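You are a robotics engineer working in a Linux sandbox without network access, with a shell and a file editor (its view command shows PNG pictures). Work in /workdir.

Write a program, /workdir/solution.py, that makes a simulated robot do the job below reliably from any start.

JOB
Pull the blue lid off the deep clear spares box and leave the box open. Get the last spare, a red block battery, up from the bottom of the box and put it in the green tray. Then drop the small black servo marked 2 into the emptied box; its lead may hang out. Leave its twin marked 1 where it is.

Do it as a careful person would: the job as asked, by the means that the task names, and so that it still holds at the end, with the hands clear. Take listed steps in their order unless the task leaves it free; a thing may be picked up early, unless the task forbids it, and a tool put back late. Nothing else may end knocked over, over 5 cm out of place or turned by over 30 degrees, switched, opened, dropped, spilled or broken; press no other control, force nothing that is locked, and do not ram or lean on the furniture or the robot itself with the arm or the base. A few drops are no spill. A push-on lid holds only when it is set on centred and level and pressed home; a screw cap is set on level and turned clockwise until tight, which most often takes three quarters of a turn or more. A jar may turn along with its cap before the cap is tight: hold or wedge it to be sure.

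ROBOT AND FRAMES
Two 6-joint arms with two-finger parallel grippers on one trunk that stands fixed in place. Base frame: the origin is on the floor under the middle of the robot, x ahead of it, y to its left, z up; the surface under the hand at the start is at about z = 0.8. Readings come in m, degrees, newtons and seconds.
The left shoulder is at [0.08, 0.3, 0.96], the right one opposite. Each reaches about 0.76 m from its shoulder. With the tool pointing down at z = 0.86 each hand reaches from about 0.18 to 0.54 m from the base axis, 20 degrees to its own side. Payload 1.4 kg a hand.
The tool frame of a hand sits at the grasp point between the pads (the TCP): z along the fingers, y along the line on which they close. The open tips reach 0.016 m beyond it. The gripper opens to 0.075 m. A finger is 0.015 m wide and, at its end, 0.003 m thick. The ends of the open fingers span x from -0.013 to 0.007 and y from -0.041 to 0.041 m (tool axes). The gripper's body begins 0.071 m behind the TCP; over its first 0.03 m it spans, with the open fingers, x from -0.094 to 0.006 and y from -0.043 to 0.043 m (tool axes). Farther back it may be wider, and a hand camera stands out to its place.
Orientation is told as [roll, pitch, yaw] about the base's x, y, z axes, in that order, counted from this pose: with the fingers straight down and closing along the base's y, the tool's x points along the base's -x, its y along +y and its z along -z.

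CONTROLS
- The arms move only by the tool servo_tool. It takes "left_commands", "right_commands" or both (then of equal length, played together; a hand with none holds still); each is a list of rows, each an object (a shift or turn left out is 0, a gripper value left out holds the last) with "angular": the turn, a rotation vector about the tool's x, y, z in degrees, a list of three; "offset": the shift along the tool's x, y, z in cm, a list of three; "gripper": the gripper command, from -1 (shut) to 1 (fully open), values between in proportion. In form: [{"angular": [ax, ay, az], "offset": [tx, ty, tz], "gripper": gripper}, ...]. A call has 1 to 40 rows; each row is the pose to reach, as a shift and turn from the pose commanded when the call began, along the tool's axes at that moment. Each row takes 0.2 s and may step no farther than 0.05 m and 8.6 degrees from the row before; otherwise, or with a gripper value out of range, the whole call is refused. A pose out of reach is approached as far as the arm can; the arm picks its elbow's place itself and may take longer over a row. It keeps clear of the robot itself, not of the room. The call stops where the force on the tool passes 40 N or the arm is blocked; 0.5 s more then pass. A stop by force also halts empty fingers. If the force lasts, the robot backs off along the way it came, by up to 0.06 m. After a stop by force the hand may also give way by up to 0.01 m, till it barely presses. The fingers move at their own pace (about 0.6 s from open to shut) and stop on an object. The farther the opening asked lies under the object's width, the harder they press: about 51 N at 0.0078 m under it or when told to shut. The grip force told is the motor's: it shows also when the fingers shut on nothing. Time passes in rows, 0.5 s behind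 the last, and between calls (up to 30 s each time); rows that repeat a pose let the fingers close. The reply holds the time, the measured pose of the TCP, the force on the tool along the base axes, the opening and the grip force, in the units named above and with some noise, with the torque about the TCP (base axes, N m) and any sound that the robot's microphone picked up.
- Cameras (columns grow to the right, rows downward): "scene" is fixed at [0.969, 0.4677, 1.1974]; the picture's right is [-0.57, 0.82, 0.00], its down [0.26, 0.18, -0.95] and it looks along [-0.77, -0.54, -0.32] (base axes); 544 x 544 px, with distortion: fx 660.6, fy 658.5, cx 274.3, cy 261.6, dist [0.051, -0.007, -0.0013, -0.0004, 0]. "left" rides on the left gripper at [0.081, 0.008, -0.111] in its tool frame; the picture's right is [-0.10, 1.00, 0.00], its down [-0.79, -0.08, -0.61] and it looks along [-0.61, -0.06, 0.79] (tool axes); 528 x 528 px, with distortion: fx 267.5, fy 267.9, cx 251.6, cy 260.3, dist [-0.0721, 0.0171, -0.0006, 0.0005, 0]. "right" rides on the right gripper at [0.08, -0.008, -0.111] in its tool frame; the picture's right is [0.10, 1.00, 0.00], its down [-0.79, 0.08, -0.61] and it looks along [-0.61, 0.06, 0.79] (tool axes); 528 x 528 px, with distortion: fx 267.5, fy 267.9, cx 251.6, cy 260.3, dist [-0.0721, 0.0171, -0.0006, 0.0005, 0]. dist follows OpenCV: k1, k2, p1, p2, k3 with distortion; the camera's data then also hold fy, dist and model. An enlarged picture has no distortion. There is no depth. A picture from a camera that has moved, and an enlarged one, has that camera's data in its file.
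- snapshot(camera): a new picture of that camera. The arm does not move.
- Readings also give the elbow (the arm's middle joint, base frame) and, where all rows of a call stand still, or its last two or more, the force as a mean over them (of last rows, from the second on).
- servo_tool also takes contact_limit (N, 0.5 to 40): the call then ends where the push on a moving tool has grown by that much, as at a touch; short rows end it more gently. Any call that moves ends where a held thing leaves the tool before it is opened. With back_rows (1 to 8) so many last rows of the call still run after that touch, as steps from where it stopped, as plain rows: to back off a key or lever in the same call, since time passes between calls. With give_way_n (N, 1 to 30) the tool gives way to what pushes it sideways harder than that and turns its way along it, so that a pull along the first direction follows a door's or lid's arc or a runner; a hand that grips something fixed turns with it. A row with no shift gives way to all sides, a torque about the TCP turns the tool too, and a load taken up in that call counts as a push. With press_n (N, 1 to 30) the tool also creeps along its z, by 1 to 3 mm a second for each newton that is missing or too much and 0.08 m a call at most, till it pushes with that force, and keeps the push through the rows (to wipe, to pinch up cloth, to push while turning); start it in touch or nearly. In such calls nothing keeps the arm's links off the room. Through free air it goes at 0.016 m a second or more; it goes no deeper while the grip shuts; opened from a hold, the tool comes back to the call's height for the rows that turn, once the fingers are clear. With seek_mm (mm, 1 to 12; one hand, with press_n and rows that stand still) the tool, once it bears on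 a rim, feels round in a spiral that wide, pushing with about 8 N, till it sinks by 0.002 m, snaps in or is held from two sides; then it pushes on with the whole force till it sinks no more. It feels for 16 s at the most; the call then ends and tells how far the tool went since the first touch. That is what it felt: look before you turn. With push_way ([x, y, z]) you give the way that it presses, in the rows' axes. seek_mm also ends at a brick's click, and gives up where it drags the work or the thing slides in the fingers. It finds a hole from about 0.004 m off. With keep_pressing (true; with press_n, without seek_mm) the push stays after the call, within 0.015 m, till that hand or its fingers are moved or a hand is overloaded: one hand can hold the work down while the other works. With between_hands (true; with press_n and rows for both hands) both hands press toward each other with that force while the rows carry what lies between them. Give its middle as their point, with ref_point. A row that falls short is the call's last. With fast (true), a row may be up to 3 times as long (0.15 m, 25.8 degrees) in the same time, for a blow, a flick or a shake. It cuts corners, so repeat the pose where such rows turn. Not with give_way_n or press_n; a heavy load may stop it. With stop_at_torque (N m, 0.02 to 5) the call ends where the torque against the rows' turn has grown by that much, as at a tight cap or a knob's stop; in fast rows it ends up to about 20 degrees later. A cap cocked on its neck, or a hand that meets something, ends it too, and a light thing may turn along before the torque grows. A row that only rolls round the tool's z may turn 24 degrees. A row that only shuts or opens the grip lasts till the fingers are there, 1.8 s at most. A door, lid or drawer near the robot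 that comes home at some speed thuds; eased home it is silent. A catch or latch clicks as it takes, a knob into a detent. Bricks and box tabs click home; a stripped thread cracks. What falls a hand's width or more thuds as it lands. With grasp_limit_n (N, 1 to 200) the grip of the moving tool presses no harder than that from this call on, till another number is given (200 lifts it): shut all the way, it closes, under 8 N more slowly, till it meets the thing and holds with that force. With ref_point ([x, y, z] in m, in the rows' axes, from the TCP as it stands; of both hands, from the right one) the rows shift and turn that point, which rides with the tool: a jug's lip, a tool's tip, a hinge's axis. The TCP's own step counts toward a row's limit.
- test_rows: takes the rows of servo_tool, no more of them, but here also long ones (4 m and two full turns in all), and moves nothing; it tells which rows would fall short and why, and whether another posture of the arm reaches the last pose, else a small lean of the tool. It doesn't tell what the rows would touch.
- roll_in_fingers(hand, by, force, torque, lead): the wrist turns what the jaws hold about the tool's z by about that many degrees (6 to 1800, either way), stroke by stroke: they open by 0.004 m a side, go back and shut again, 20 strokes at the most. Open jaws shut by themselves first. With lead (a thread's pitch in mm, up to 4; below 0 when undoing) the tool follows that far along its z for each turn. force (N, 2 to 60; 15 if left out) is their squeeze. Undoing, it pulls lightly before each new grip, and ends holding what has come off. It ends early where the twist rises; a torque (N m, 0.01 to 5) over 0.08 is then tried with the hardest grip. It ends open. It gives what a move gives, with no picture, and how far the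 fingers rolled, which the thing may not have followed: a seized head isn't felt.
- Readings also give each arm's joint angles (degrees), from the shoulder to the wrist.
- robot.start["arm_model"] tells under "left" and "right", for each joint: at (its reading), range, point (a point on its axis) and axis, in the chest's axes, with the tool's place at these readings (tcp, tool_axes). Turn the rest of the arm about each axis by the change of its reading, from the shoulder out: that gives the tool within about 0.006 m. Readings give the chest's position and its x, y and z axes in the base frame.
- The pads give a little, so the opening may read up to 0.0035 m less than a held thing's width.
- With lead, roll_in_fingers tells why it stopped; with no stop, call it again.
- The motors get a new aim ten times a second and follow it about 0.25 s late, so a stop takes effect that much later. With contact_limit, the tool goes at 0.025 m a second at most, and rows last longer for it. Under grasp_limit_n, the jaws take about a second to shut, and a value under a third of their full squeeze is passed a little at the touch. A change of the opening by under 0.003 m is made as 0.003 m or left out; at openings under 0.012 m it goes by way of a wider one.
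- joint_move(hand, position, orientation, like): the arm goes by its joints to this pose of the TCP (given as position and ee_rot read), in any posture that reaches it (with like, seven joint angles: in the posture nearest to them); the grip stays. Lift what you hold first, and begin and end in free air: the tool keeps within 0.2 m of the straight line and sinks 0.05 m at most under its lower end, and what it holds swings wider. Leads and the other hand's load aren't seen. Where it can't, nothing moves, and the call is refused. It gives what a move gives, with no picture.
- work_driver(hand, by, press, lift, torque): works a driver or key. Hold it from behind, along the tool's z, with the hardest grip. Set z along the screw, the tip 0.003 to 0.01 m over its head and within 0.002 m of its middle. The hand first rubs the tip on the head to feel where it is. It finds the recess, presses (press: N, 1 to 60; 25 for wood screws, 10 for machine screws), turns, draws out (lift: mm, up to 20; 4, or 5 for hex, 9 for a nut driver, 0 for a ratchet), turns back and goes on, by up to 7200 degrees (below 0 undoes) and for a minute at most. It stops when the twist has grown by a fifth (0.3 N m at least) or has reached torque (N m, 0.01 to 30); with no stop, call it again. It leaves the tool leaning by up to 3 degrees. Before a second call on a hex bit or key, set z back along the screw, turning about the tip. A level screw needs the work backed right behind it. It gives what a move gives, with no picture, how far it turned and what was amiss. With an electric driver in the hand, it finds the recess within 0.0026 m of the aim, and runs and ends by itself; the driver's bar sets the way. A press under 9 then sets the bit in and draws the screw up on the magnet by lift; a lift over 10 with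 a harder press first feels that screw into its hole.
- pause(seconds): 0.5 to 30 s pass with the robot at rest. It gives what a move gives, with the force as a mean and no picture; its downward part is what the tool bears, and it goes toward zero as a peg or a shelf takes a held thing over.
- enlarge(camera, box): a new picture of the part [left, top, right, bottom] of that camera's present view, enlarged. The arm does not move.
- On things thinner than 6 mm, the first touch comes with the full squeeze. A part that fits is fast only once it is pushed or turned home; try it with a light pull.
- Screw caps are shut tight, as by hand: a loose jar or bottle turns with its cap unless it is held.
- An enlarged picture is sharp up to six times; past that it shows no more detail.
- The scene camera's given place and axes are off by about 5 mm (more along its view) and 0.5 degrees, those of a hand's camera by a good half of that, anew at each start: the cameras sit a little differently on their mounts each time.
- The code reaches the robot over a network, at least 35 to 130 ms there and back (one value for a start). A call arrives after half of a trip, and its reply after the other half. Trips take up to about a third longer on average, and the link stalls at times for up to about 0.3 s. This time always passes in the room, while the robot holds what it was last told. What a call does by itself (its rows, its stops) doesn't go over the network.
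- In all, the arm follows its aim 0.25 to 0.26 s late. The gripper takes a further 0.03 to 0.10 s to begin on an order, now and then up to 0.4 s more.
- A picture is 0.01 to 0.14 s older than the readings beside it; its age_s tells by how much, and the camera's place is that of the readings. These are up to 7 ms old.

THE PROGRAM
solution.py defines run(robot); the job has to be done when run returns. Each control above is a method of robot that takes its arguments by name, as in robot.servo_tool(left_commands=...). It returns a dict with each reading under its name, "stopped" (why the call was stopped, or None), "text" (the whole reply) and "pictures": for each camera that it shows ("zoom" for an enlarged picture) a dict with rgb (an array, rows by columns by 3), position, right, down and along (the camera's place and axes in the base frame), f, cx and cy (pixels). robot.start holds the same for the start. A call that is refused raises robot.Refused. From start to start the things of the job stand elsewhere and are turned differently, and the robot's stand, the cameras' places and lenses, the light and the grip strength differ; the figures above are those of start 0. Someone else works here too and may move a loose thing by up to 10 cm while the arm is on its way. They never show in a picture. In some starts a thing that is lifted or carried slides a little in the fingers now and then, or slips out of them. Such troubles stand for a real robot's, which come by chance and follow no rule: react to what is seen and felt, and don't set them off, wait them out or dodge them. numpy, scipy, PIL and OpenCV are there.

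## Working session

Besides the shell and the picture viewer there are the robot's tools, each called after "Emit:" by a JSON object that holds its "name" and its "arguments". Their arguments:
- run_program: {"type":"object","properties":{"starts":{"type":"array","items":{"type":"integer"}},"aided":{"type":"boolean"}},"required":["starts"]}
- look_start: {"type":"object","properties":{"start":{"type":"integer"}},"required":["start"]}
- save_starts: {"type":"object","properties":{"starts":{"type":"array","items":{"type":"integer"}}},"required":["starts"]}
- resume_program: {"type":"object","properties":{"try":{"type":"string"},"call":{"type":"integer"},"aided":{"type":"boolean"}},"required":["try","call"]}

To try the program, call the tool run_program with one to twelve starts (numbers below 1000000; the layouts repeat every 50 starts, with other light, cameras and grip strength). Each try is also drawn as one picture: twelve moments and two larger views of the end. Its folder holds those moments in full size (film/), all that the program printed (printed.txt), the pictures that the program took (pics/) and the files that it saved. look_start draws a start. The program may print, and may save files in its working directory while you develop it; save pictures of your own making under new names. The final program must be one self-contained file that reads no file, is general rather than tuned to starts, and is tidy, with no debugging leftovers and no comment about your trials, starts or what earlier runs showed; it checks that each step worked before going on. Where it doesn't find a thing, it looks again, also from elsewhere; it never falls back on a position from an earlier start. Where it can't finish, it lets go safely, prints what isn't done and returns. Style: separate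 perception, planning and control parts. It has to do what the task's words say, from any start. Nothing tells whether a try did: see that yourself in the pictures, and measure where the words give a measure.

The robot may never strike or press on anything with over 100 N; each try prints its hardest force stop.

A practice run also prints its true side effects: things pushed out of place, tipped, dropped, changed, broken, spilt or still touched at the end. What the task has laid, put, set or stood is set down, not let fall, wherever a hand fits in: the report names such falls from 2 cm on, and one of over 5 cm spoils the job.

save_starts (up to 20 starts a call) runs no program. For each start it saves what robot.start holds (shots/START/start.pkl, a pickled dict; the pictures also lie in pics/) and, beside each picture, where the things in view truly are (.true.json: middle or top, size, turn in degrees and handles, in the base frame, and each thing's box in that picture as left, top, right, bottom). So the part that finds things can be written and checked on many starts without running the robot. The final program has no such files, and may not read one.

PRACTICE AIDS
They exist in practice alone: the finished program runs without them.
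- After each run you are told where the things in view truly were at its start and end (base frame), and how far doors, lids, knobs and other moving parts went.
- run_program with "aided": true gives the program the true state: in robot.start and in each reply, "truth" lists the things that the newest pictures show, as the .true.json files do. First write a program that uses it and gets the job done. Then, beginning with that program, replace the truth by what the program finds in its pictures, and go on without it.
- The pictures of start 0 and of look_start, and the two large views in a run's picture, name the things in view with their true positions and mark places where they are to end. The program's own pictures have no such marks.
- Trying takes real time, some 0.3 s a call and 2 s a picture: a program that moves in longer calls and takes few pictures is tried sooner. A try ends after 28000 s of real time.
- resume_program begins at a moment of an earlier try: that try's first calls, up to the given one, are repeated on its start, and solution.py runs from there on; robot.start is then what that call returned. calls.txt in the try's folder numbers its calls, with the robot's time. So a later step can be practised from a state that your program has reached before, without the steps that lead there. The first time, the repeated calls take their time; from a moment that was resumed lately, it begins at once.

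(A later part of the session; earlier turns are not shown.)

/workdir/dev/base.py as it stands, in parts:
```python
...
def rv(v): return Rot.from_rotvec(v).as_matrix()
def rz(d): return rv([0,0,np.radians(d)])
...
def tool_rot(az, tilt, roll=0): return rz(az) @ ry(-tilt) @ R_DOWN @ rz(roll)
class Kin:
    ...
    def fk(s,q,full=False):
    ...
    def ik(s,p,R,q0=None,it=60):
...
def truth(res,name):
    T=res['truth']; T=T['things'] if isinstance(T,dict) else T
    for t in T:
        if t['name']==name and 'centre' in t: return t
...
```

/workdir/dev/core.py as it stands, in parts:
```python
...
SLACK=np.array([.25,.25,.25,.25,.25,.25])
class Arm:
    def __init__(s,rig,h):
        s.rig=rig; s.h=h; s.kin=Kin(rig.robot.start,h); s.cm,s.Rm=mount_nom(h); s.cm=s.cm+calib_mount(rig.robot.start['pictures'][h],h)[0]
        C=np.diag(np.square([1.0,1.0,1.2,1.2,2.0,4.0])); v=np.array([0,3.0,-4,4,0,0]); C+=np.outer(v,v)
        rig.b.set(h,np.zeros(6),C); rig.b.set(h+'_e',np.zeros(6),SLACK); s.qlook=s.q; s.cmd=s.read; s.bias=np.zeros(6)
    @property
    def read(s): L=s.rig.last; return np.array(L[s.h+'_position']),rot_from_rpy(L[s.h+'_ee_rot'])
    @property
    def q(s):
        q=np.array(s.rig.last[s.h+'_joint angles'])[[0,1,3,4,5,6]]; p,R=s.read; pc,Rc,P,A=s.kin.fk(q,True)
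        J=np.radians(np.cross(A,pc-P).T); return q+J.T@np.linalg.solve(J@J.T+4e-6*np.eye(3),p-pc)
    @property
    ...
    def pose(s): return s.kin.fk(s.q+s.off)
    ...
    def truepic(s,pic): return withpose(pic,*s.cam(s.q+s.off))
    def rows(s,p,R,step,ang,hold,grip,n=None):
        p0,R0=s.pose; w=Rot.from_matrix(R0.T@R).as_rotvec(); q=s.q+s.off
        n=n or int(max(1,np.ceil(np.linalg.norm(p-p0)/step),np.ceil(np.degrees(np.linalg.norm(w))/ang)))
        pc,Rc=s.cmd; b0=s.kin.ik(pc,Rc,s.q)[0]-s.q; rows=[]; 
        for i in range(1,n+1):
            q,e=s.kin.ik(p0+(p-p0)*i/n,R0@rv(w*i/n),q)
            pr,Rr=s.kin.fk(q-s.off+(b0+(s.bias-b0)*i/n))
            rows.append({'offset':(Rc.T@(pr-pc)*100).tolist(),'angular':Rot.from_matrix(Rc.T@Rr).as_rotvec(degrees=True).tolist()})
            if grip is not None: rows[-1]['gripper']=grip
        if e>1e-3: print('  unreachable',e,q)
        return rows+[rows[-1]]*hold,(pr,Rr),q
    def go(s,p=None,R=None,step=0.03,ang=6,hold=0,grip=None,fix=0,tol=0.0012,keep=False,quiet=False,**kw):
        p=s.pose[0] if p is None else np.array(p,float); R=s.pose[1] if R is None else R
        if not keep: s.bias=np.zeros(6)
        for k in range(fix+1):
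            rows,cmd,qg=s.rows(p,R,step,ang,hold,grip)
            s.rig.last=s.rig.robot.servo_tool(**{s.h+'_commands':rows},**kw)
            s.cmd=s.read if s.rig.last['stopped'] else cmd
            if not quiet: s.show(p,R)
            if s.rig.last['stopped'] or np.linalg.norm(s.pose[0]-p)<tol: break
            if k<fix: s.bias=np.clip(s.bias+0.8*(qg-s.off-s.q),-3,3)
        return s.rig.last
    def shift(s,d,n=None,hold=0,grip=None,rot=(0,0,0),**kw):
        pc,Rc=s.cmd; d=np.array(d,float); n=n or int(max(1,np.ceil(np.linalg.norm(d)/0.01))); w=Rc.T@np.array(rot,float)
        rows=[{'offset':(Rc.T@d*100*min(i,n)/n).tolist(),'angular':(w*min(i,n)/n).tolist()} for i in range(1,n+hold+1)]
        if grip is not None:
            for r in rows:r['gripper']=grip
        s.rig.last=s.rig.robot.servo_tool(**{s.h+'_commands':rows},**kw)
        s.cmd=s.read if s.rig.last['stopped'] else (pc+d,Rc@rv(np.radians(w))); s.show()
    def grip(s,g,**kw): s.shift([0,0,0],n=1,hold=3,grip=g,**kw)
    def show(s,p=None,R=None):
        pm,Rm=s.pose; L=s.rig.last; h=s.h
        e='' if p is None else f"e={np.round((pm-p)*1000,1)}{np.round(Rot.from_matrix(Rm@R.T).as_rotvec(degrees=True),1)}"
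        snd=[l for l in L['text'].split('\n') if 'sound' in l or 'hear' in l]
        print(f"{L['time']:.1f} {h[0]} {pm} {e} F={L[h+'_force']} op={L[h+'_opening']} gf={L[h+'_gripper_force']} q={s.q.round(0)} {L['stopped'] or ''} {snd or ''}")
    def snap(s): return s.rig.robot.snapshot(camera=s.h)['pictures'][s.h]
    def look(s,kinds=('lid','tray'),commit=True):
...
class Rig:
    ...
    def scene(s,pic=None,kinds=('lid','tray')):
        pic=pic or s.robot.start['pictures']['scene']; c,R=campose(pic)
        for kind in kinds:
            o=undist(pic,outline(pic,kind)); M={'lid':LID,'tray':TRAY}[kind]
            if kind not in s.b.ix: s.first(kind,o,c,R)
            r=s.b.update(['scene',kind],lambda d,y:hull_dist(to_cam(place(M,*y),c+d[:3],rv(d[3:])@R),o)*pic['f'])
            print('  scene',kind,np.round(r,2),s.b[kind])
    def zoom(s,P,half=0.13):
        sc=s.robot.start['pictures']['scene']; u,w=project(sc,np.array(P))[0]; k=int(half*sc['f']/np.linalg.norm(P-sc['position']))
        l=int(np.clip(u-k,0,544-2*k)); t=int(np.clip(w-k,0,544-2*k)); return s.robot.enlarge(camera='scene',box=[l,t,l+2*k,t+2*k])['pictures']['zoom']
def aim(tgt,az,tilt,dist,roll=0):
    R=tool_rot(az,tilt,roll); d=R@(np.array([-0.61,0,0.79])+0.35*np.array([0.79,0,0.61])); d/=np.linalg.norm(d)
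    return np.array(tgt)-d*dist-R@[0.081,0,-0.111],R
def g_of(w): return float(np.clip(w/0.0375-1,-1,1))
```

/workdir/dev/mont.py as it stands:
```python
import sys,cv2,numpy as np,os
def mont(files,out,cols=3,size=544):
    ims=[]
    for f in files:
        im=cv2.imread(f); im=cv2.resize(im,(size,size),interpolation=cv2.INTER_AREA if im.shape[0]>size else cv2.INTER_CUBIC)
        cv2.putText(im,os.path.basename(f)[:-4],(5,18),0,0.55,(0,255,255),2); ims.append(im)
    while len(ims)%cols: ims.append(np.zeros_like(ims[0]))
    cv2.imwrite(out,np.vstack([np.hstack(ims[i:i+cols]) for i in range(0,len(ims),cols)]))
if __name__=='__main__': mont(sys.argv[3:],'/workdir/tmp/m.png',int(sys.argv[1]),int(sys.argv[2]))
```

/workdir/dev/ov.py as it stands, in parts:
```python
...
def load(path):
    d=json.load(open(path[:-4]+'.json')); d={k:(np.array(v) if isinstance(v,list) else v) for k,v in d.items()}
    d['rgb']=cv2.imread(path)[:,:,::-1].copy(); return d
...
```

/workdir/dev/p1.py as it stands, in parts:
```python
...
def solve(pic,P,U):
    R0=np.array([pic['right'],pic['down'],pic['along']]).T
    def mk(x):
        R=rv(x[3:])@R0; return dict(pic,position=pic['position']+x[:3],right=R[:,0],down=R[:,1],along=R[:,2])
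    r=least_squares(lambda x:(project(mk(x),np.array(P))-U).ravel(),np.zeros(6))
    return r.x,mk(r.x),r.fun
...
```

Emit:
{"name": "run_program", "arguments": {"starts": [0], "aided": true}}

```text
start 0: the program ran to its end; ended at 53 s after 63 calls; force stops 0; side effects: tub is still touched; picture: runs/013_start0/film.png
truly, at the start (base frame, m): spares box middle [0.38, -0.15, 0.83], turned -90.0 degrees; block battery middle [0.38, -0.18, 0.828], turned -90.0 degrees; passed parts tray top [0.386, 0.12, 0.803], turned 52.0 degrees; number two micro servo middle [0.635, 0.048, 0.806], turned -39.0 degrees; lid middle [0.38, -0.15, 0.859], turned -90.0 degrees; brass standoff middle [0.547, 0.333, 0.802], turned -50.0 degrees; wire offcut middle [0.55, -0.361, 0.801], turned -80.0 degrees; passed parts tray middle [0.386, 0.12, 0.811], turned 52.0 degrees; small nylon gear middle [0.58, 0.27, 0.804], turned -90.0 degrees; wire offcut middle [0.585, -0.381, 0.801], turned -30.0 degrees; splitter board middle [0.565, -0.175, 0.804], turned -102.0 degrees; splitter board middle [0.64, -0.25, 0.804], turned -82.0 degrees; power bank middle [0.561, 0.087, 0.807], turned -84.0 degrees; big speed controller middle [0.635, 0.129, 0.805], turned -63.0 degrees; motor wire middle [0.621, 0.089, 0.803]; capacitor wire middle [0.636, 0.106, 0.803]
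truly, at the end (base frame, m): spares box middle [0.398, -0.113, 0.83], turned -117.0 degrees; passed parts tray top [0.386, 0.12, 0.803], turned 52.0 degrees; number two micro servo middle [0.635, 0.048, 0.806], turned -39.0 degrees; lid middle [0.398, -0.113, 0.859], turned -117.0 degrees; splitter board middle [0.565, -0.175, 0.804], turned -102.0 degrees; wire offcut middle [0.55, -0.361, 0.801], turned -80.0 degrees; cable tie middle [0.566, -0.035, 0.802], turned 91.0 degrees; passed parts tray middle [0.386, 0.12, 0.811], turned 52.0 degrees; wire offcut middle [0.585, -0.381, 0.801], turned -30.0 degrees; servo lead middle [0.617, -0.013, 0.803]; power bank middle [0.561, 0.087, 0.807], turned -84.0 degrees; motor wire middle [0.621, 0.089, 0.803]; number two servo shaft middle [0.65, 0.057, 0.806], turned to 20.0 degrees (shut -90.0, open 90.0); motor wire middle [0.627, 0.091, 0.804]; servo lead middle [0.684, 0.008, 0.804]; number two servo plug middle [0.704, -0.014, 0.801], turned -28.0 degrees
truly, parts that move: number two servo shaft turns from -90 (shut) to 90 (open) degrees: 20 at the start, 20 to 20 on the way, 20 at the end
.0296 gf=0.2 q=[ 43.  38.  79.  40.  42. -67.] stopped in row 2 (left hand): the force on the tool changed by as much as was asked; the commanded pose now lies on the row's line, as far along as the tool got 
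   true lid [0.398, -0.113, 0.859] [0.398, -0.113, 0.83]
41.1 l [ 0.3568 -0.0926  0.8857]  F=[-1.1, 0.6, 0.2] op=0.0 gf=39.1 q=[ 43.  38.  79.  40.  42. -67.]  
42.5 l [ 0.3562 -0.0928  0.8898]  F=[0.0, 0.4, -1.2] op=0.0 gf=39.6 q=[ 43.  38.  78.  41.  42. -67.]  
42.5 r [ 0.3789 -0.1959  0.8177]  F=[-0.4, 0.7, -0.1] op=0.0 gf=34.8 q=[ -5.  33. 118.  36.  53.  78.]  
   true lid [0.398, -0.113, 0.859] [0.398, -0.113, 0.83]
44.0 l [ 0.3561 -0.0925  0.8979]  F=[-0.4, -0.2, -1.4] op=0.0 gf=38.8 q=[ 43.  38.  77.  43.  42. -67.]  
44.0 r [ 0.3789 -0.1959  0.8177]  F=[0.0, -0.7, -0.5] op=0.0 gf=35.1 q=[ -5.  33. 118.  36.  53.  78.]  
   true lid [0.398, -0.113, 0.859] [0.398, -0.113, 0.83]
45.5 l [ 0.3557 -0.0923  0.907 ]  F=[0.1, -0.1, -2.1] op=0.0 gf=39.9 q=[ 43.  37.  75.  45.  42. -67.]  
45.5 r [ 0.379  -0.1959  0.8177]  F=[-0.6, 1.0, 0.0] op=0.0 gf=35.2 q=[ -5.  33. 118.  36.  53.  78.]  
   true lid [0.398, -0.113, 0.859] [0.398, -0.113, 0.83]
47.0 l [ 0.3563 -0.093   0.9176]  F=[-2.3, 2.3, -2.2] op=0.0 gf=39.2 q=[ 43.  37.  73.  47.  42. -67.]  
47.0 r [ 0.379  -0.1959  0.8177]  F=[-0.4, 0.0, 0.0] op=0.0 gf=35.1 q=[ -5.  33. 118.  36.  53.  78.]  
   true lid [0.398, -0.113, 0.859] [0.398, -0.113, 0.83]
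48.5 l [ 0.3571 -0.0928  0.9281]  F=[0.1, 0.0, -2.8] op=0.0 gf=39.6 q=[ 43.  37.  71.  49.  42. -67.]  
48.5 r [ 0.379  -0.1959  0.8177]  F=[-0.4, 0.2, 0.2] op=0.0 gf=35.3 q=[ -5.  33. 118.  36.  53.  78.]  
   true lid [0.398, -0.113, 0.859] [0.398, -0.113, 0.83]
50.0 l [ 0.3561 -0.092   0.9375]  F=[-0.1, 0.7, -1.5] op=0.0 gf=39.8 q=[ 43.  36.  70.  51.  42. -67.]  
50.0 r [ 0.379  -0.1959  0.8177]  F=[0.0, 0.7, 0.1] op=0.0 gf=34.9 q=[ -5.  33. 118.  36.  53.  78.]  
   true lid [0.398, -0.113, 0.859] [0.398, -0.113, 0.83]
51.6 l [ 0.3575 -0.0933  0.9496]  F=[-0.9, 0.7, -1.8] op=0.0 gf=39.1 q=[ 43.  36.  67.  53.  42. -67.]  
51.6 r [ 0.379  -0.1959  0.8177]  F=[-0.1, -0.3, 0.6] op=0.0 gf=35.4 q=[ -5.  33. 118.  36.  53.  78.]  
   true lid [0.398, -0.113, 0.859] [0.398, -0.113, 0.83]
53.2 l [ 0.3581 -0.0931  0.9625]  F=[-5.6, 3.8, -3.0] op=0.0 gf=39.4 q=[ 43.  36.  65.  56.  42. -67.]  
53.2 r [ 0.379  -0.1959  0.8177]  F=[-1.6, 0.7, -0.3] op=0.0 gf=35.2 q=[ -5.  33. 118.  36.  53.  78.]  
   true lid [0.398, -0.113, 0.859] [0.398, -0.113, 0.83]
```

```bash
cd /workdir; P=runs/013_start0/pics; sed -n 3,18p runs/013_start0/printed.txt | cut -c1-200; sed -n 3,14p runs/012_start0/printed.txt | cut -c1-200;  R=($(ls $P/*right.png));  python3 dev/mont.py 3 400 ${R[2]} ${R[3]} ${R[4]}
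```

```text
  look left lid 111 [0.12 5.33] [ 0.3734 -0.1606 90.0231] [ 0.1  4.5 -4.9  6.7  2.6  0.1] [0.01 0.02 0.03 0.04 0.04 0.  ]
  look left lid 116 [0.1  2.56] [ 0.3713 -0.158  89.9613] [ 0.3  3.6 -3.4  6.2  2.5  0.1] [ 0.16  0.02  0.09  0.09 -0.09  0.02]
  look right lid 167 [0.08 7.46] [ 0.3767 -0.1551 90.4148] [-1.1 -3.7  3.6 -2.3  0.3  4. ] [-0.07 -0.07  0.01  0.05  0.    0.02]
  look right lid 167 [ 0.13 13.11] [ 0.3825 -0.1507 90.3555] [-1.  -2.1  2.1 -2.6  0.2  3.9] [-0.05  0.14 -0.11 -0.22  0.2  -0.15]
  look right lid 190 [0.15 5.05] [ 0.3842 -0.1506 90.4237] [-0.7 -0.7  0.3 -1.4  0.4  4.2] [ 0.04  0.21 -0.15 -0.22  0.1  -0.07]
23.1 r [ 0.3837 -0.2367  0.8197] e=[-1.1 -1.2  1.7][-0.1 -0.1  0.1] F=[0.4, -0.5, 1.5] op=0.0749 gf=0.0 q=[-11.  34. 115.  42.  55.  70.]  
24.0 r [ 0.3834 -0.2363  0.8181] e=[-1.4 -0.8  0.1][-0.   0.1  0.1] F=[-2.0, -1.0, 1.9] op=0.0749 gf=0.0 q=[-11.  34. 115.  42.  55.  70.]  
24.8 r [ 0.3837 -0.2362  0.8181] e=[-1.1 -0.6  0.1][-0.   0.2  0.1] F=[-4.9, 0.2, 3.0] op=0.0749 gf=0.0 q=[-11.  34. 115.  42.  55.  71.]  
27.3 r [ 0.3892 -0.207   0.818 ] e=[ 4.6 -3.5  0. ][-0.1 -0.3 -0.5] F=[1.7, -1.7, -0.2] op=0.0749 gf=0.1 q=[ -6.  33. 117.  36.  54.  77.]  
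28.3 r [ 0.3884 -0.2042  0.8178] e=[ 3.8 -0.7 -0.2][ 0.1 -0.7 -0.3] F=[1.9, -2.4, 0.8] op=0.0749 gf=0.0 q=[ -6.  33. 118.  36.  54.  78.]  
30.0 r [ 0.3841 -0.2006  0.8178]  F=[0.0, 0.1, 0.0] op=0.0 gf=34.3 q=[ -5.  33. 118.  36.  53.  78.] stopped in row 3 (right hand): the held thing left the tool; the commanded pose is now the measured
  look right lid 187 [ 0.19 99.54] [ 0.4008 -0.1124 63.1628] [-0.6 -0.8  0.6 -1.4  0.4  4.5] [ 0.06  0.18 -0.02 -0.06  0.1  -0.09]
33.4 l [ 0.3738 -0.0714  0.915 ] e=[ 0.1 -0.7  0. ][ 0.3 -0.6  0.5] F=[-6.7, 2.6, -0.5] op=0.0296 gf=0.1 q=[ 41.  36.  75.  48.  42. -70.]  
  look left lid 164 [0.21 8.59] [ 0.3971 -0.1084 63.975 ] [-1.2  3.  -3.   6.6  2.5 -0.2] [ 0.08 -0.11 -0.08  0.09  0.09  0.11]
35.7 l [ 0.3608 -0.0948  0.8929] e=[ 4.6 -0.8  2.9][ 0.1 -0.5  0.6] F=[-7.1, 5.5, 0.1] op=0.0296 gf=0.1 q=[ 43.  38.  78.  40.  42. -67.]  
36.7 l [ 0.3564 -0.0915  0.8849] e=[ 0.2  2.5 -5.1][0.7 0.4 0.5] F=[0.8, -0.3, 0.3] op=0.0296 gf=0.1 q=[ 43.  38.  79.  40.  42. -67.]  
  look left lid 111 [0.12 5.33] [ 0.3734 -0.1606 90.0231] [ 0.1  4.5 -4.9  6.7  2.6  0.1] [0.01 0.02 0.03 0.04 0.04 0.  ]
  look left lid 116 [0.09 2.69] [ 0.3712 -0.1579 89.9633] [ 0.4  3.6 -3.4  6.2  2.6  0.1] [ 0.16  0.02  0.1   0.09 -0.09  0.03]
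  look right lid 167 [0.09 7.49] [ 0.3765 -0.1548 90.4053] [-1.2 -3.6  3.6 -2.3  0.2  4.1] [-0.08 -0.07  0.01  0.05  0.    0.02]
  look right lid 167 [ 0.13 12.74] [ 0.3821 -0.1505 90.3229] [-1.  -2.1  2.2 -2.6  0.1  4. ] [-0.03  0.14 -0.1  -0.21  0.21 -0.17]
  look right lid 189 [0.13 5.01] [ 0.384  -0.1502 90.3925] [-0.8 -0.7  0.4 -1.5  0.3  4.3] [-0.    0.21 -0.15 -0.22  0.13 -0.07]
22.9 r [ 0.3828 -0.2361  0.8189] e=[-1.8 -0.9  0.9][0.  0.3 0.1] F=[-1.9, -0.7, 2.5] op=0.0749 gf=0.1 q=[-11.  34. 115.  42.  55.  70.]  
23.7 r [ 0.3834 -0.2357  0.818 ] e=[-1.2 -0.5  0. ][-0.   0.2 -0.1] F=[-2.7, -0.4, 1.3] op=0.0749 gf=0.1 q=[-11.  34. 115.  41.  55.  71.]  
24.5 r [ 0.3833 -0.2356  0.818 ] e=[-1.3 -0.5  0. ][ 0.1  0.4 -0.3] F=[-4.1, 0.5, 3.2] op=0.0749 gf=0.1 q=[-11.  34. 115.  41.  54.  71.]  
27.0 r [ 0.3894 -0.2095  0.8178] e=[ 5.1 -6.4 -0.2][-0.2 -0.3 -1.1] F=[3.2, -4.9, 0.6] op=0.0749 gf=0.0 q=[ -7.  33. 117.  36.  54.  78.]  
28.2 r [ 0.3866 -0.1998  0.8176] e=[ 2.2  3.4 -0.4][ 0.3 -0.5  0.1] F=[3.1, -2.2, 1.0] op=0.0749 gf=0.1 q=[ -5.  33. 118.  35.  53.  78.]  
29.8 r [ 0.3861 -0.199   0.8176]  F=[0.4, -1.0, 0.6] op=0.0737 gf=49.6 q=[ -5.  33. 118.  35.  53.  78.]  
  look right lid 244 [0.07 2.64] [ 0.3871 -0.1385 87.4762] [-0.7 -0.7  0.5 -1.4  0.4  4.4] [-0.02  0.14 -0.07 -0.12  0.14 -0.05]
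```

View /workdir/tmp/m.png

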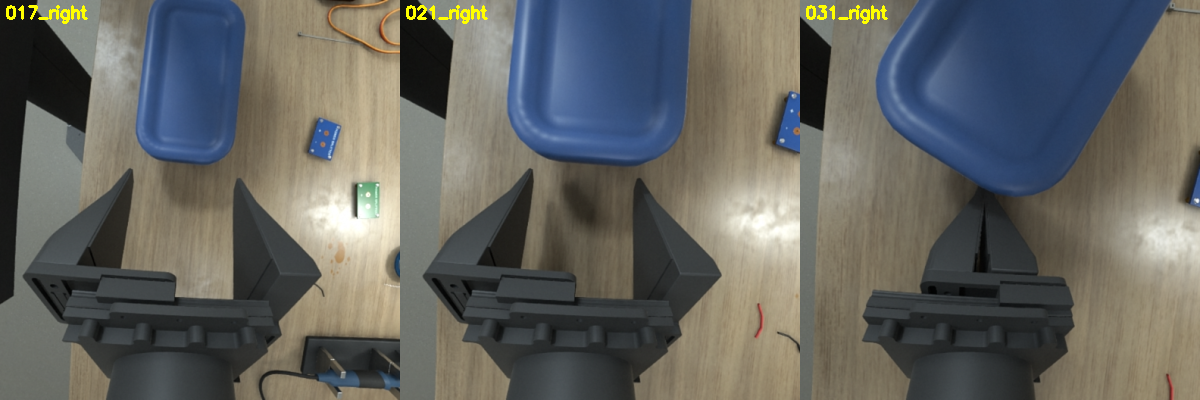

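```bash
cd /workdir; cat > dev/e9.py <<'EOF'
def run(robot):
    g=Rig(robot); rng=np.random.default_rng(1); log=[]
    arms=[g.L,g.R]
    def both(Q,n,hold=0):
        kw={}
        before=[a.q for a in arms]
        for a,q in zip(arms,Q):
            pc,Rc=a.cmd; q0=a.kin.ik(pc,Rc,a.q)[0]; rows=[]
            for i in range(1,n+1+hold):
                pr,Rr=a.kin.fk(q0+(q-q0)*min(i,n)/n)
                rows.append({'offset':(Rc.T@(pr-pc)*100).tolist(),'angular':Rot.from_matrix(Rc.T@Rr).as_rotvec(degrees=True).tolist()})
            kw[a.h+'_commands']=rows; a.cmd=(pr,Rr)
        g.last=robot.servo_tool(**kw)
        for a,q,b in zip(arms,Q,before): log.append((a.h,b,q.copy(),a.q,np.array(g.last[a.h+'_joint angles'])[[0,1,3,4,5,6]],g.last[a.h+'_force'],n,hold))
        if g.last['stopped']: print(g.last['stopped'])
    for base,n in(([0,20,95,50,90,0],8),([0,50,55,20,90,0],14)):
        Q=[np.array(base,float),np.array(base,float)]; both(Q,n)
        for k in range(30):
            s=[3,1,0.3][k%3]
            Q=[np.clip(q+rng.normal(0,s,6),np.array(base)-5,np.array(base)+5) for q in Q]; both(Q,3)
            if k%5==0: both(Q,1,4)
    pickle.dump(log,open('log.pkl','wb'))
EOF
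cat dev/base.py dev/sil.py dev/core.py dev/e9.py > solution.py
```

```text
(no output)
```

Emit:
{"name": "run_program", "arguments": {"starts": [0,2,13], "aided": true}}

```text
start 0: the program ran to its end; ended at 101 s after 74 calls; force stops 0; side effects: none; picture: runs/014_start0/film.png
truly, at the start (base frame, m): spares box middle [0.38, -0.15, 0.83], turned -90.0 degrees; block battery middle [0.38, -0.18, 0.828], turned -90.0 degrees; passed parts tray top [0.386, 0.12, 0.803], turned 52.0 degrees; number two micro servo middle [0.635, 0.048, 0.806], turned -39.0 degrees; lid middle [0.38, -0.15, 0.859], turned -90.0 degrees; brass standoff middle [0.547, 0.333, 0.802], turned -50.0 degrees; wire offcut middle [0.55, -0.361, 0.801], turned -80.0 degrees; passed parts tray middle [0.386, 0.12, 0.811], turned 52.0 degrees; small nylon gear middle [0.58, 0.27, 0.804], turned -90.0 degrees; wire offcut middle [0.585, -0.381, 0.801], turned -30.0 degrees; splitter board middle [0.565, -0.175, 0.804], turned -102.0 degrees; splitter board middle [0.64, -0.25, 0.804], turned -82.0 degrees; power bank middle [0.561, 0.087, 0.807], turned -84.0 degrees; big speed controller middle [0.635, 0.129, 0.805], turned -63.0 degrees; motor wire middle [0.621, 0.089, 0.803]; capacitor wire middle [0.636, 0.106, 0.803]
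truly, at the end (base frame, m): spares box middle [0.38, -0.15, 0.83], turned -90.0 degrees; block battery middle [0.38, -0.18, 0.828], turned -90.0 degrees; passed parts tray top [0.386, 0.12, 0.803], turned 52.0 degrees; number two micro servo middle [0.635, 0.048, 0.806], turned -39.0 degrees; solder reel middle [0.717, -0.339, 0.812], turned -100.0 degrees; splitter board middle [0.64, -0.25, 0.804], turned -82.0 degrees; brass wool tip cleaner middle [0.785, -0.39, 0.813], turned -90.0 degrees; soldering iron middle [0.673, -0.48, 0.84], turned -90.0 degrees; iron stand middle [0.68, -0.48, 0.825], turned -90.0 degrees; radio receiver middle [0.73, -0.165, 0.805], turned -102.0 degrees; small nylon gear middle [0.58, 0.27, 0.804], turned -90.0 degrees; splitter board middle [0.565, -0.175, 0.804], turned -102.0 degrees; brass standoff middle [0.547, 0.333, 0.802], turned -50.0 degrees; horn tray middle [0.9, 0.39, 0.811], turned -90.0 degrees; brushed motor middle [0.819, -0.162, 0.807], turned -65.0 degrees; soldering station switch middle [0.836, -0.518, 0.83], turned to -0.0 degrees (shut 0.0, open 24.0)
truly, parts that move: fume fan switch turns from 0 (shut) to 24 (open) degrees: -0 at the start, -0 to -0 on the way, -0 at the end; soldering station switch turns from 0 (shut) to 24 (open) degrees: -0 at the start, -0 to -0 on the way, -0 at the end

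start 2: the program ran to its end; ended at 97 s after 74 calls; force stops 0; side effects: none; picture: runs/014_start2/film.png
truly, at the start (base frame, m): spares box middle [0.48, -0.15, 0.83], turned -90.0 degrees; block battery middle [0.48, -0.18, 0.828], turned -90.0 degrees; passed parts tray top [0.405, 0.061, 0.803], turned -113.0 degrees; number two micro servo middle [0.735, 0.048, 0.806], turned -39.0 degrees; lid middle [0.48, -0.15, 0.859], turned -90.0 degrees; passed parts tray middle [0.405, 0.061, 0.811], turned -113.0 degrees; brass standoff middle [0.647, 0.333, 0.802], turned -50.0 degrees; wire offcut middle [0.65, -0.361, 0.801], turned -80.0 degrees; small nylon gear middle [0.68, 0.27, 0.804], turned -90.0 degrees; splitter board middle [0.665, -0.175, 0.804], turned -102.0 degrees; wire offcut middle [0.685, -0.381, 0.801], turned -30.0 degrees; power bank middle [0.661, 0.087, 0.807], turned -84.0 degrees; splitter board middle [0.74, -0.25, 0.804], turned -82.0 degrees; cable tie middle [0.666, -0.035, 0.802], turned 91.0 degrees; battery pack middle [0.685, 0.55, 0.829], turned -80.0 degrees; big speed controller middle [0.735, 0.129, 0.805], turned -63.0 degrees
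truly, at the end (base frame, m): spares box middle [0.48, -0.15, 0.83], turned -90.0 degrees; block battery middle [0.48, -0.18, 0.828], turned -90.0 degrees; passed parts tray top [0.405, 0.061, 0.803], turned -113.0 degrees; number two micro servo middle [0.735, 0.048, 0.806], turned -39.0 degrees; wire offcut middle [0.65, -0.361, 0.801], turned -80.0 degrees; wire offcut middle [0.685, -0.381, 0.801], turned -30.0 degrees; splitter board middle [0.74, -0.25, 0.804], turned -82.0 degrees; soldering iron middle [0.773, -0.48, 0.84], turned -90.0 degrees; solder reel middle [0.817, -0.339, 0.812], turned -100.0 degrees; brass standoff middle [0.647, 0.333, 0.802], turned -50.0 degrees; iron stand middle [0.78, -0.48, 0.825], turned -90.0 degrees; splitter board middle [0.665, -0.175, 0.804], turned -102.0 degrees; small nylon gear middle [0.68, 0.27, 0.804], turned -90.0 degrees; brass wool tip cleaner middle [0.885, -0.39, 0.813], turned -90.0 degrees; battery pack middle [0.685, 0.55, 0.829], turned -80.0 degrees; radio receiver middle [0.83, -0.165, 0.805], turned -102.0 degrees
truly, parts that move: pulse knob turns from 0 (shut) to 270 (open) degrees: 67.5 at the start, 67.5 to 67.5 on the way, 67.5 at the end

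start 13: the program ran to its end; ended at 99 s after 74 calls; force stops 0; side effects: none; picture: runs/014_start13/film.png
truly, at the start (base frame, m): spares box middle [0.43, -0.1, 0.83], turned -90.0 degrees; block battery middle [0.43, -0.13, 0.828], turned -90.0 degrees; passed parts tray top [0.446, 0.115, 0.803], turned 81.0 degrees; number two micro servo middle [0.685, 0.098, 0.806], turned -39.0 degrees; lid middle [0.43, -0.1, 0.859], turned -90.0 degrees; passed parts tray middle [0.446, 0.115, 0.811], turned 81.0 degrees; wire offcut middle [0.6, -0.311, 0.801], turned -80.0 degrees; brass standoff middle [0.597, 0.383, 0.802], turned -50.0 degrees; small nylon gear middle [0.63, 0.32, 0.804], turned -90.0 degrees; power bank middle [0.611, 0.137, 0.807], turned -84.0 degrees; splitter board middle [0.615, -0.125, 0.804], turned -102.0 degrees; big speed controller middle [0.685, 0.179, 0.805], turned -63.0 degrees; splitter board middle [0.69, -0.2, 0.804], turned -82.0 degrees; motor wire middle [0.671, 0.139, 0.803]; motor wire middle [0.677, 0.141, 0.804]; capacitor wire middle [0.686, 0.156, 0.803]
truly, at the end (base frame, m): spares box middle [0.43, -0.1, 0.83], turned -90.0 degrees; block battery middle [0.43, -0.13, 0.828], turned -90.0 degrees; passed parts tray top [0.446, 0.115, 0.803], turned 81.0 degrees; number two micro servo middle [0.685, 0.098, 0.806], turned -39.0 degrees; soldering iron middle [0.723, -0.43, 0.84], turned -90.0 degrees; wire offcut middle [0.635, -0.331, 0.801], turned -30.0 degrees; iron stand middle [0.73, -0.43, 0.825], turned -90.0 degrees; solder reel middle [0.767, -0.289, 0.812], turned -100.0 degrees; splitter board middle [0.69, -0.2, 0.804], turned -82.0 degrees; brass wool tip cleaner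 middle [0.835, -0.34, 0.813], turned -90.0 degrees; small nylon gear middle [0.63, 0.32, 0.804], turned -90.0 degrees; brass standoff middle [0.597, 0.383, 0.802], turned -50.0 degrees; iron cord middle [0.691, -0.532, 0.808]; big speed controller middle [0.685, 0.179, 0.805], turned -63.0 degrees; battery lead middle [0.724, 0.177, 0.802]; soldering station switch middle [0.886, -0.468, 0.83], turned to -0.0 degrees (shut 0.0, open 24.0)
truly, parts that move: soldering station switch turns from 0 (shut) to 24 (open) degrees: -0 at the start, -0 to -0 on the way, -0 at the end
```

```bash
cd /workdir; cat > dev/p22.py <<'EOF'
import pickle,numpy as np
import cv2
W=260;rows=[]
for st in(0,2,13):
  L=pickle.load(open(f'runs/014_start{st}/log.pkl','rb'))
  for h in('left','right'):
    l=[x for x in L if x[0]==h]; ims=[]
    for j in range(6):
        im=np.full((W,W,3),255,np.uint8); cv2.line(im,(W//2,0),(W//2,W),(200,)*3); 
        for k in range(-2,3): cv2.line(im,(0,W//2+k*50),(W,W//2+k*50),(200,)*3)
        for i,(hh,b,c,a,raw,F,n,hold) in enumerate(l):
            x=np.clip(c[j]-b[j],-4,4); y=c[j]-a[j]
            cv2.circle(im,(int(W/2+x*30),int(W/2-y*50)),2,(0,160,0) if hold else (255,0,0) if i<37 else (0,0,255),-1)
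        cv2.putText(im,f'{st} {h} q{j+1}',(3,14),0,.45,(0,0,0)); ims.append(im)
    rows.append(np.hstack(ims))
cv2.imwrite('tmp/m.png',np.vstack(rows))
EOF
python3 dev/p22.py
```

```text
(no output)
```

View /workdir/tmp/m.png

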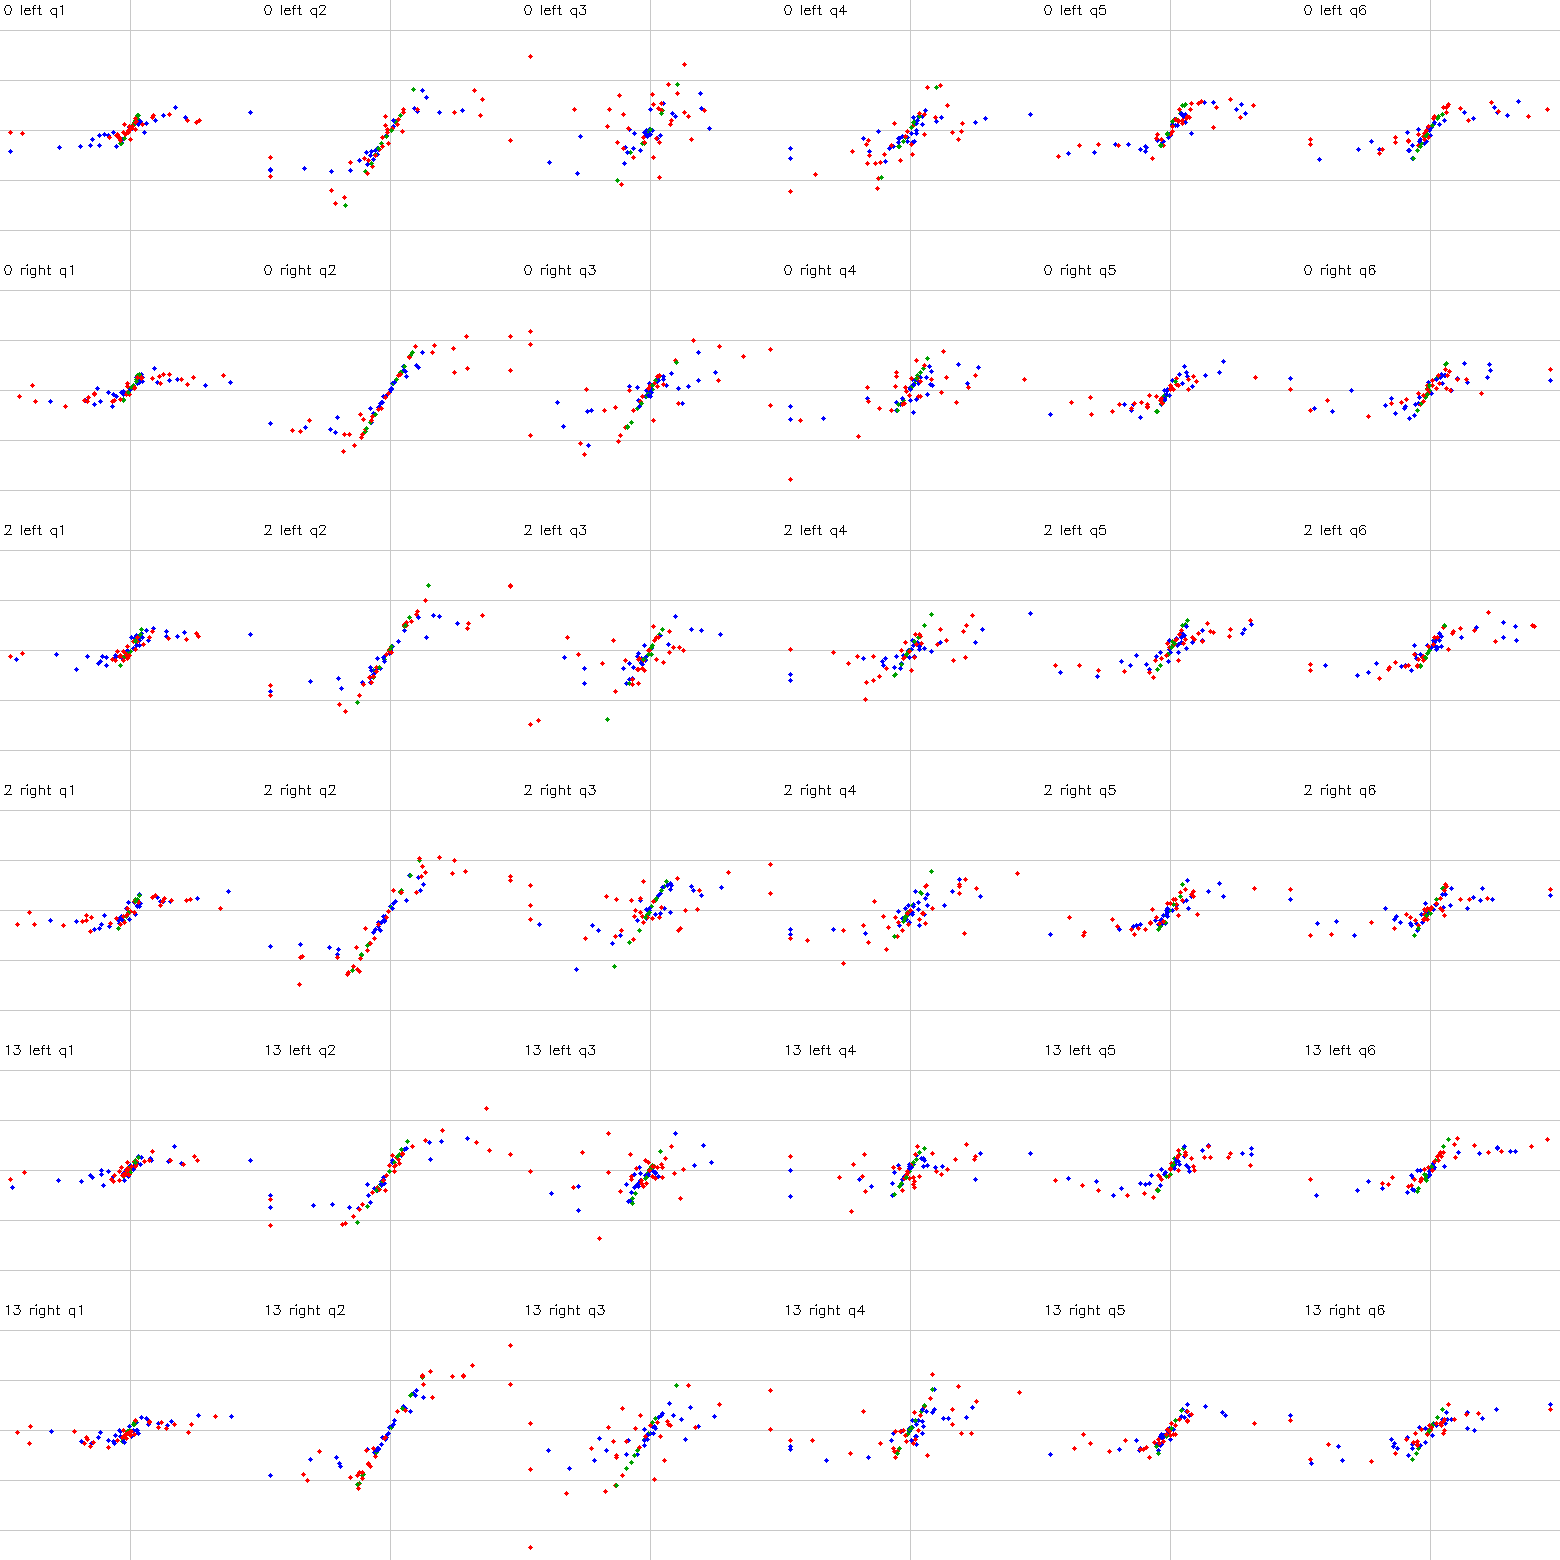

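```bash
cd /workdir; python3 - <<'EOF'
s=open('dev/core.py').read()
a=s.index('    def rows(s,p,R'); b=s.index('    def shift(')
new='''    def rows(s,p,R,step,ang,hold,grip,n=None):
        p0,R0=s.pose; w=Rot.from_matrix(R0.T@R).as_rotvec(); q=s.q+s.off
        n=n or int(max(1,np.ceil(np.linalg.norm(p-p0)/step),np.ceil(np.degrees(np.linalg.norm(w))/ang)))
        pc,Rc=s.cmd; rows=[]; Q=[q]
        for i in range(1,n+1):
            q,e=s.kin.ik(p0+(p-p0)*i/n,R0@rv(w*i/n),q); Q.append(q)
        if e>1e-3: print('  unreachable',e,q)
        at=Q[0].copy(); sg=np.zeros(6)
        for i in range(1,n+1):
            d=Q[i]-at; mv=np.abs(d)>0.04; sg=np.where(mv,np.sign(d),sg); at=np.where(mv,Q[i],at)
            c=Q[i]-s.off+np.where(sg>0,s.band[0],s.band[1])*sg
            pr,Rr=s.kin.fk(c)
            rows.append({'offset':(Rc.T@(pr-pc)*100).tolist(),'angular':Rot.from_matrix(Rc.T@Rr).as_rotvec(degrees=True).tolist()})
            if grip is not None: rows[-1]['gripper']=grip
        return rows+[rows[-1]]*hold,(pr,Rr),c,sg
    def go(s,p=None,R=None,step=0.03,ang=6,hold=0,grip=None,fix=0,tol=0.0012,keep=False,quiet=False,**kw):
        p=s.pose[0] if p is None else np.array(p,float); R=s.pose[1] if R is None else R
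        for k in range(fix+1):
            rows,cmd,c,sg=s.rows(p,R,step,ang,hold,grip); q0=s.q
            s.rig.last=s.rig.robot.servo_tool(**{s.h+'_commands':rows},**kw)
            s.cmd=s.read if s.rig.last['stopped'] else cmd
            if not s.rig.last['stopped']:
                lag=np.clip((c-s.q)*sg,0,2*BAND)
                for j in range(6):
                    if sg[j]: i=int(sg[j]<0); s.band[i,j]+=0.3*(lag[j]-s.band[i,j])
            if not quiet: s.show(p,R)
            if s.rig.last['stopped'] or np.linalg.norm(s.pose[0]-p)<tol: break
        return s.rig.last
'''
s=s[:a]+new+s[b:]
s=s.replace("s.bias=np.zeros(6)\n    @property","s.band=np.array([BAND,BAND])\n    @property").replace("class Arm:","BAND=np.array([.22,.8,.45,.35,.35,.38])\nclass Arm:")
s=s.replace("""J=np.radians(np.cross(A,pc-P).T); return q+J.T@np.linalg.solve(J@J.T+4e-6*np.eye(3),p-pc)""","""J=np.vstack([np.radians(np.cross(A,pc-P).T)/0.0001,A.T/0.15,np.eye(6)/0.15]); e=np.r_[(p-pc)/0.0001,Rot.from_matrix(R@Rc.T).as_rotvec(degrees=True)/0.15,np.zeros(6)]
        return q+np.linalg.lstsq(J,e,rcond=None)[0]""")
s=s.replace("{L['stopped'] or ''}","{(L['stopped'] or '')[:90]}")
open('dev/core.py','w').write(s)
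EOF
cat > dev/e8.py <<'EOF'
def loosen(g,kind,sd):
    i=g.b.ix[kind]; g.b.P[i,i]+=np.square(sd)
def frame(g):
    x,y,yaw=g.b['lid']; yaw=(yaw)%180-90; return np.array([x,y,0]),rz(yaw),yaw
def run(robot):
    g=Rig(robot); g.scene(); A=g.R; B=g.L
    x,y,_=g.b['lid']
    def tr():
        r=g.zoom(np.array([x,y,0.85]),.11); r=robot.snapshot(camera='right'); print('   true lid',truth(r,'lid')['centre'],truth(r,'spares box') and truth(r,'spares box')['centre'])
    B.go([0.36,0.30,0.96],tool_rot(0,5),quiet=True); B.go(*aim([x,y,.86],-45,30,.30),quiet=True); B.look()
    B.go(*aim([x,y+.04,.86],-80,40,.25),quiet=True); B.look()
    A.go([0.36,-0.30,0.96],tool_rot(0,5),quiet=True); A.go(*aim([x,y-.08,.86],0,10,.25),quiet=True); A.look()
    C,F,yaw=frame(g); R=tool_rot(-90+yaw,-36)
    A.go(C+F@[0,-0.11,0.93],R,quiet=True); A.look()
    A.go(C+F@[0,-0.10,0.83],R,fix=1); A.look()
    C,F,yaw=frame(g)
    R=tool_rot(-90+yaw,48); P=C+F@[-0.043,-0.005,0]
    B.go(P+F@[0,0.03,0.915],R,grip=g_of(0.03)); B.look()
    C,F,yaw=frame(g); P=C+F@[-0.043,-0.005,0]
    B.go(P+[0,0,0.89],R,fix=2)
    B.go(P+[0,0,0.865],R,step=.003,contact_limit=6)
    B.grip(-1); loosen(g,'lid',[.003,.003,2]); A.look()
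    C,F,yaw=frame(g); R=tool_rot(-90+yaw,-36)
    A.go(C+F@[0,-0.088,0.818],R,fix=2)
    for u in(.078,.07,.064,.058): A.go(C+F@[0,-u,0.818],R,step=.003)
    tr(); A.grip(-1); tr()
    p,R=B.pose
    for i in range(8):
        B.shift([0,0,0.008],n=3); A.show(); tr()
EOF
cat dev/base.py dev/sil.py dev/core.py dev/e8.py > solution.py
```

```text
(no output)
```

Emit:
{"name": "run_program", "arguments": {"starts": [0], "aided": true}}

```text
start 0: the program ran to its end; ended at 53 s after 60 calls; force stops 0; side effects: tub is still touched; picture: runs/015_start0/film.png
truly, at the start (base frame, m): spares box middle [0.38, -0.15, 0.83], turned -90.0 degrees; block battery middle [0.38, -0.18, 0.828], turned -90.0 degrees; passed parts tray top [0.386, 0.12, 0.803], turned 52.0 degrees; number two micro servo middle [0.635, 0.048, 0.806], turned -39.0 degrees; lid middle [0.38, -0.15, 0.859], turned -90.0 degrees; brass standoff middle [0.547, 0.333, 0.802], turned -50.0 degrees; wire offcut middle [0.55, -0.361, 0.801], turned -80.0 degrees; passed parts tray middle [0.386, 0.12, 0.811], turned 52.0 degrees; small nylon gear middle [0.58, 0.27, 0.804], turned -90.0 degrees; wire offcut middle [0.585, -0.381, 0.801], turned -30.0 degrees; splitter board middle [0.565, -0.175, 0.804], turned -102.0 degrees; splitter board middle [0.64, -0.25, 0.804], turned -82.0 degrees; power bank middle [0.561, 0.087, 0.807], turned -84.0 degrees; big speed controller middle [0.635, 0.129, 0.805], turned -63.0 degrees; motor wire middle [0.621, 0.089, 0.803]; capacitor wire middle [0.636, 0.106, 0.803]
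truly, at the end (base frame, m): spares box middle [0.38, -0.143, 0.831], turned -89.0 degrees; block battery middle [0.381, -0.173, 0.829], turned -89.0 degrees; passed parts tray top [0.386, 0.12, 0.803], turned 52.0 degrees; number two micro servo middle [0.635, 0.048, 0.806], turned -39.0 degrees; lid middle [0.381, -0.143, 0.861], turned -89.0 degrees; splitter board middle [0.565, -0.175, 0.804], turned -102.0 degrees; wire offcut middle [0.55, -0.361, 0.801], turned -80.0 degrees; cable tie middle [0.566, -0.035, 0.802], turned 91.0 degrees; splitter board middle [0.64, -0.25, 0.804], turned -82.0 degrees; wire offcut middle [0.585, -0.381, 0.801], turned -30.0 degrees; passed parts tray middle [0.386, 0.12, 0.811], turned 52.0 degrees; servo lead middle [0.617, -0.013, 0.803]; power bank middle [0.561, 0.087, 0.807], turned -84.0 degrees; servo lead middle [0.684, 0.008, 0.804]; solder reel middle [0.717, -0.339, 0.812], turned -100.0 degrees; number two servo plug middle [0.704, -0.014, 0.801], turned -28.0 degrees
truly, parts that move: number two servo shaft turns from -90 (shut) to 90 (open) degrees: 20 at the start, 20 to 20 on the way, 20 at the end
.9, -2.5, 0.0] op=0.0737 gf=46.1 q=[ -7.  33. 116.  38.  54.  76.]  
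   true lid [0.384, -0.151, 0.859] [0.385, -0.151, 0.83]
41.4 l [ 0.3451 -0.1614  0.8776]  F=[-1.8, 2.7, 1.5] op=0.0106 gf=51.5 q=[ 54.  32.  95.   1.  61. -26.]  
41.4 r [ 0.3896 -0.2101  0.8181]  F=[1.7, -2.6, -0.2] op=0.0737 gf=46.8 q=[ -7.  33. 116.  38.  54.  76.]  
   true lid [0.384, -0.15, 0.859] [0.385, -0.15, 0.83]
43.1 l [ 0.3448 -0.1602  0.8786]  F=[-1.0, 0.7, -0.6] op=0.0106 gf=50.9 q=[ 54.  32.  95.   3.  61. -26.]  
43.1 r [ 0.3894 -0.2088  0.8183]  F=[1.5, -1.3, 0.3] op=0.0737 gf=46.9 q=[ -7.  33. 116.  38.  54.  76.]  
   true lid [0.384, -0.149, 0.859] [0.384, -0.149, 0.83]
44.6 l [ 0.3434 -0.1586  0.88  ]  F=[0.9, -0.4, -2.3] op=0.0106 gf=50.9 q=[ 54.  32.  94.   4.  61. -26.]  
44.6 r [ 0.3883 -0.2067  0.8183]  F=[1.7, -0.2, -0.4] op=0.0737 gf=46.1 q=[ -6.  33. 116.  38.  54.  77.]  
   true lid [0.383, -0.147, 0.86] [0.383, -0.146, 0.831]
46.1 l [ 0.3418 -0.1563  0.8815]  F=[0.8, -0.8, -2.3] op=0.0106 gf=51.0 q=[ 54.  32.  93.   6.  61. -26.]  
46.1 r [ 0.3866 -0.2048  0.8186]  F=[3.2, -0.7, 0.1] op=0.0737 gf=46.9 q=[ -6.  33. 116.  38.  54.  77.]  
   true lid [0.381, -0.144, 0.861] [0.381, -0.144, 0.831]
47.6 l [ 0.3406 -0.1549  0.8849]  F=[4.9, -6.2, -5.1] op=0.0106 gf=50.5 q=[ 54.  32.  92.   8.  62. -26.]  
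47.6 r [ 0.3852 -0.2028  0.8204]  F=[2.7, 0.3, -1.3] op=0.0737 gf=47.0 q=[ -6.  33. 116.  38.  53.  77.]  
   true lid [0.38, -0.142, 0.863] [0.379, -0.141, 0.834]
49.7 l [ 0.3389 -0.1518  0.8947]  F=[-0.1, 0.0, -0.3] op=0.0 gf=38.9 q=[ 54.  31.  91.  11.  61. -26.] stopped in row 3 (left hand): the held thing left the tool; the commanded pose is now the  ['heard: pop']
49.7 r [ 0.3861 -0.2039  0.8185]  F=[-0.3, 0.3, 0.4] op=0.0737 gf=46.9 q=[ -6.  33. 116.  38.  54.  77.] stopped in row 3 (left hand): the held thing left the tool; the commanded pose is now the  ['heard: pop']
   true lid [0.381, -0.143, 0.861] [0.38, -0.143, 0.831]
51.5 l [ 0.338  -0.1498  0.8949]  F=[-2.3, 2.6, -2.2] op=0.0 gf=38.6 q=[ 54.  31.  91.  12.  61. -26.]  
51.5 r [ 0.3862 -0.204   0.8185]  F=[0.6, -0.3, 0.4] op=0.0737 gf=46.2 q=[ -6.  33. 116.  38.  54.  77.]  
   true lid [0.381, -0.143, 0.861] [0.38, -0.143, 0.831]
52.9 l [ 0.3376 -0.1502  0.9016]  F=[0.3, -0.7, -2.3] op=0.0 gf=38.9 q=[ 54.  30.  90.  14.  61. -26.]  
52.9 r [ 0.3862 -0.204   0.8185]  F=[0.0, 0.0, 0.4] op=0.0737 gf=46.9 q=[ -6.  33. 116.  38.  54.  77.]  
   true lid [0.381, -0.143, 0.861] [0.38, -0.143, 0.831]
```

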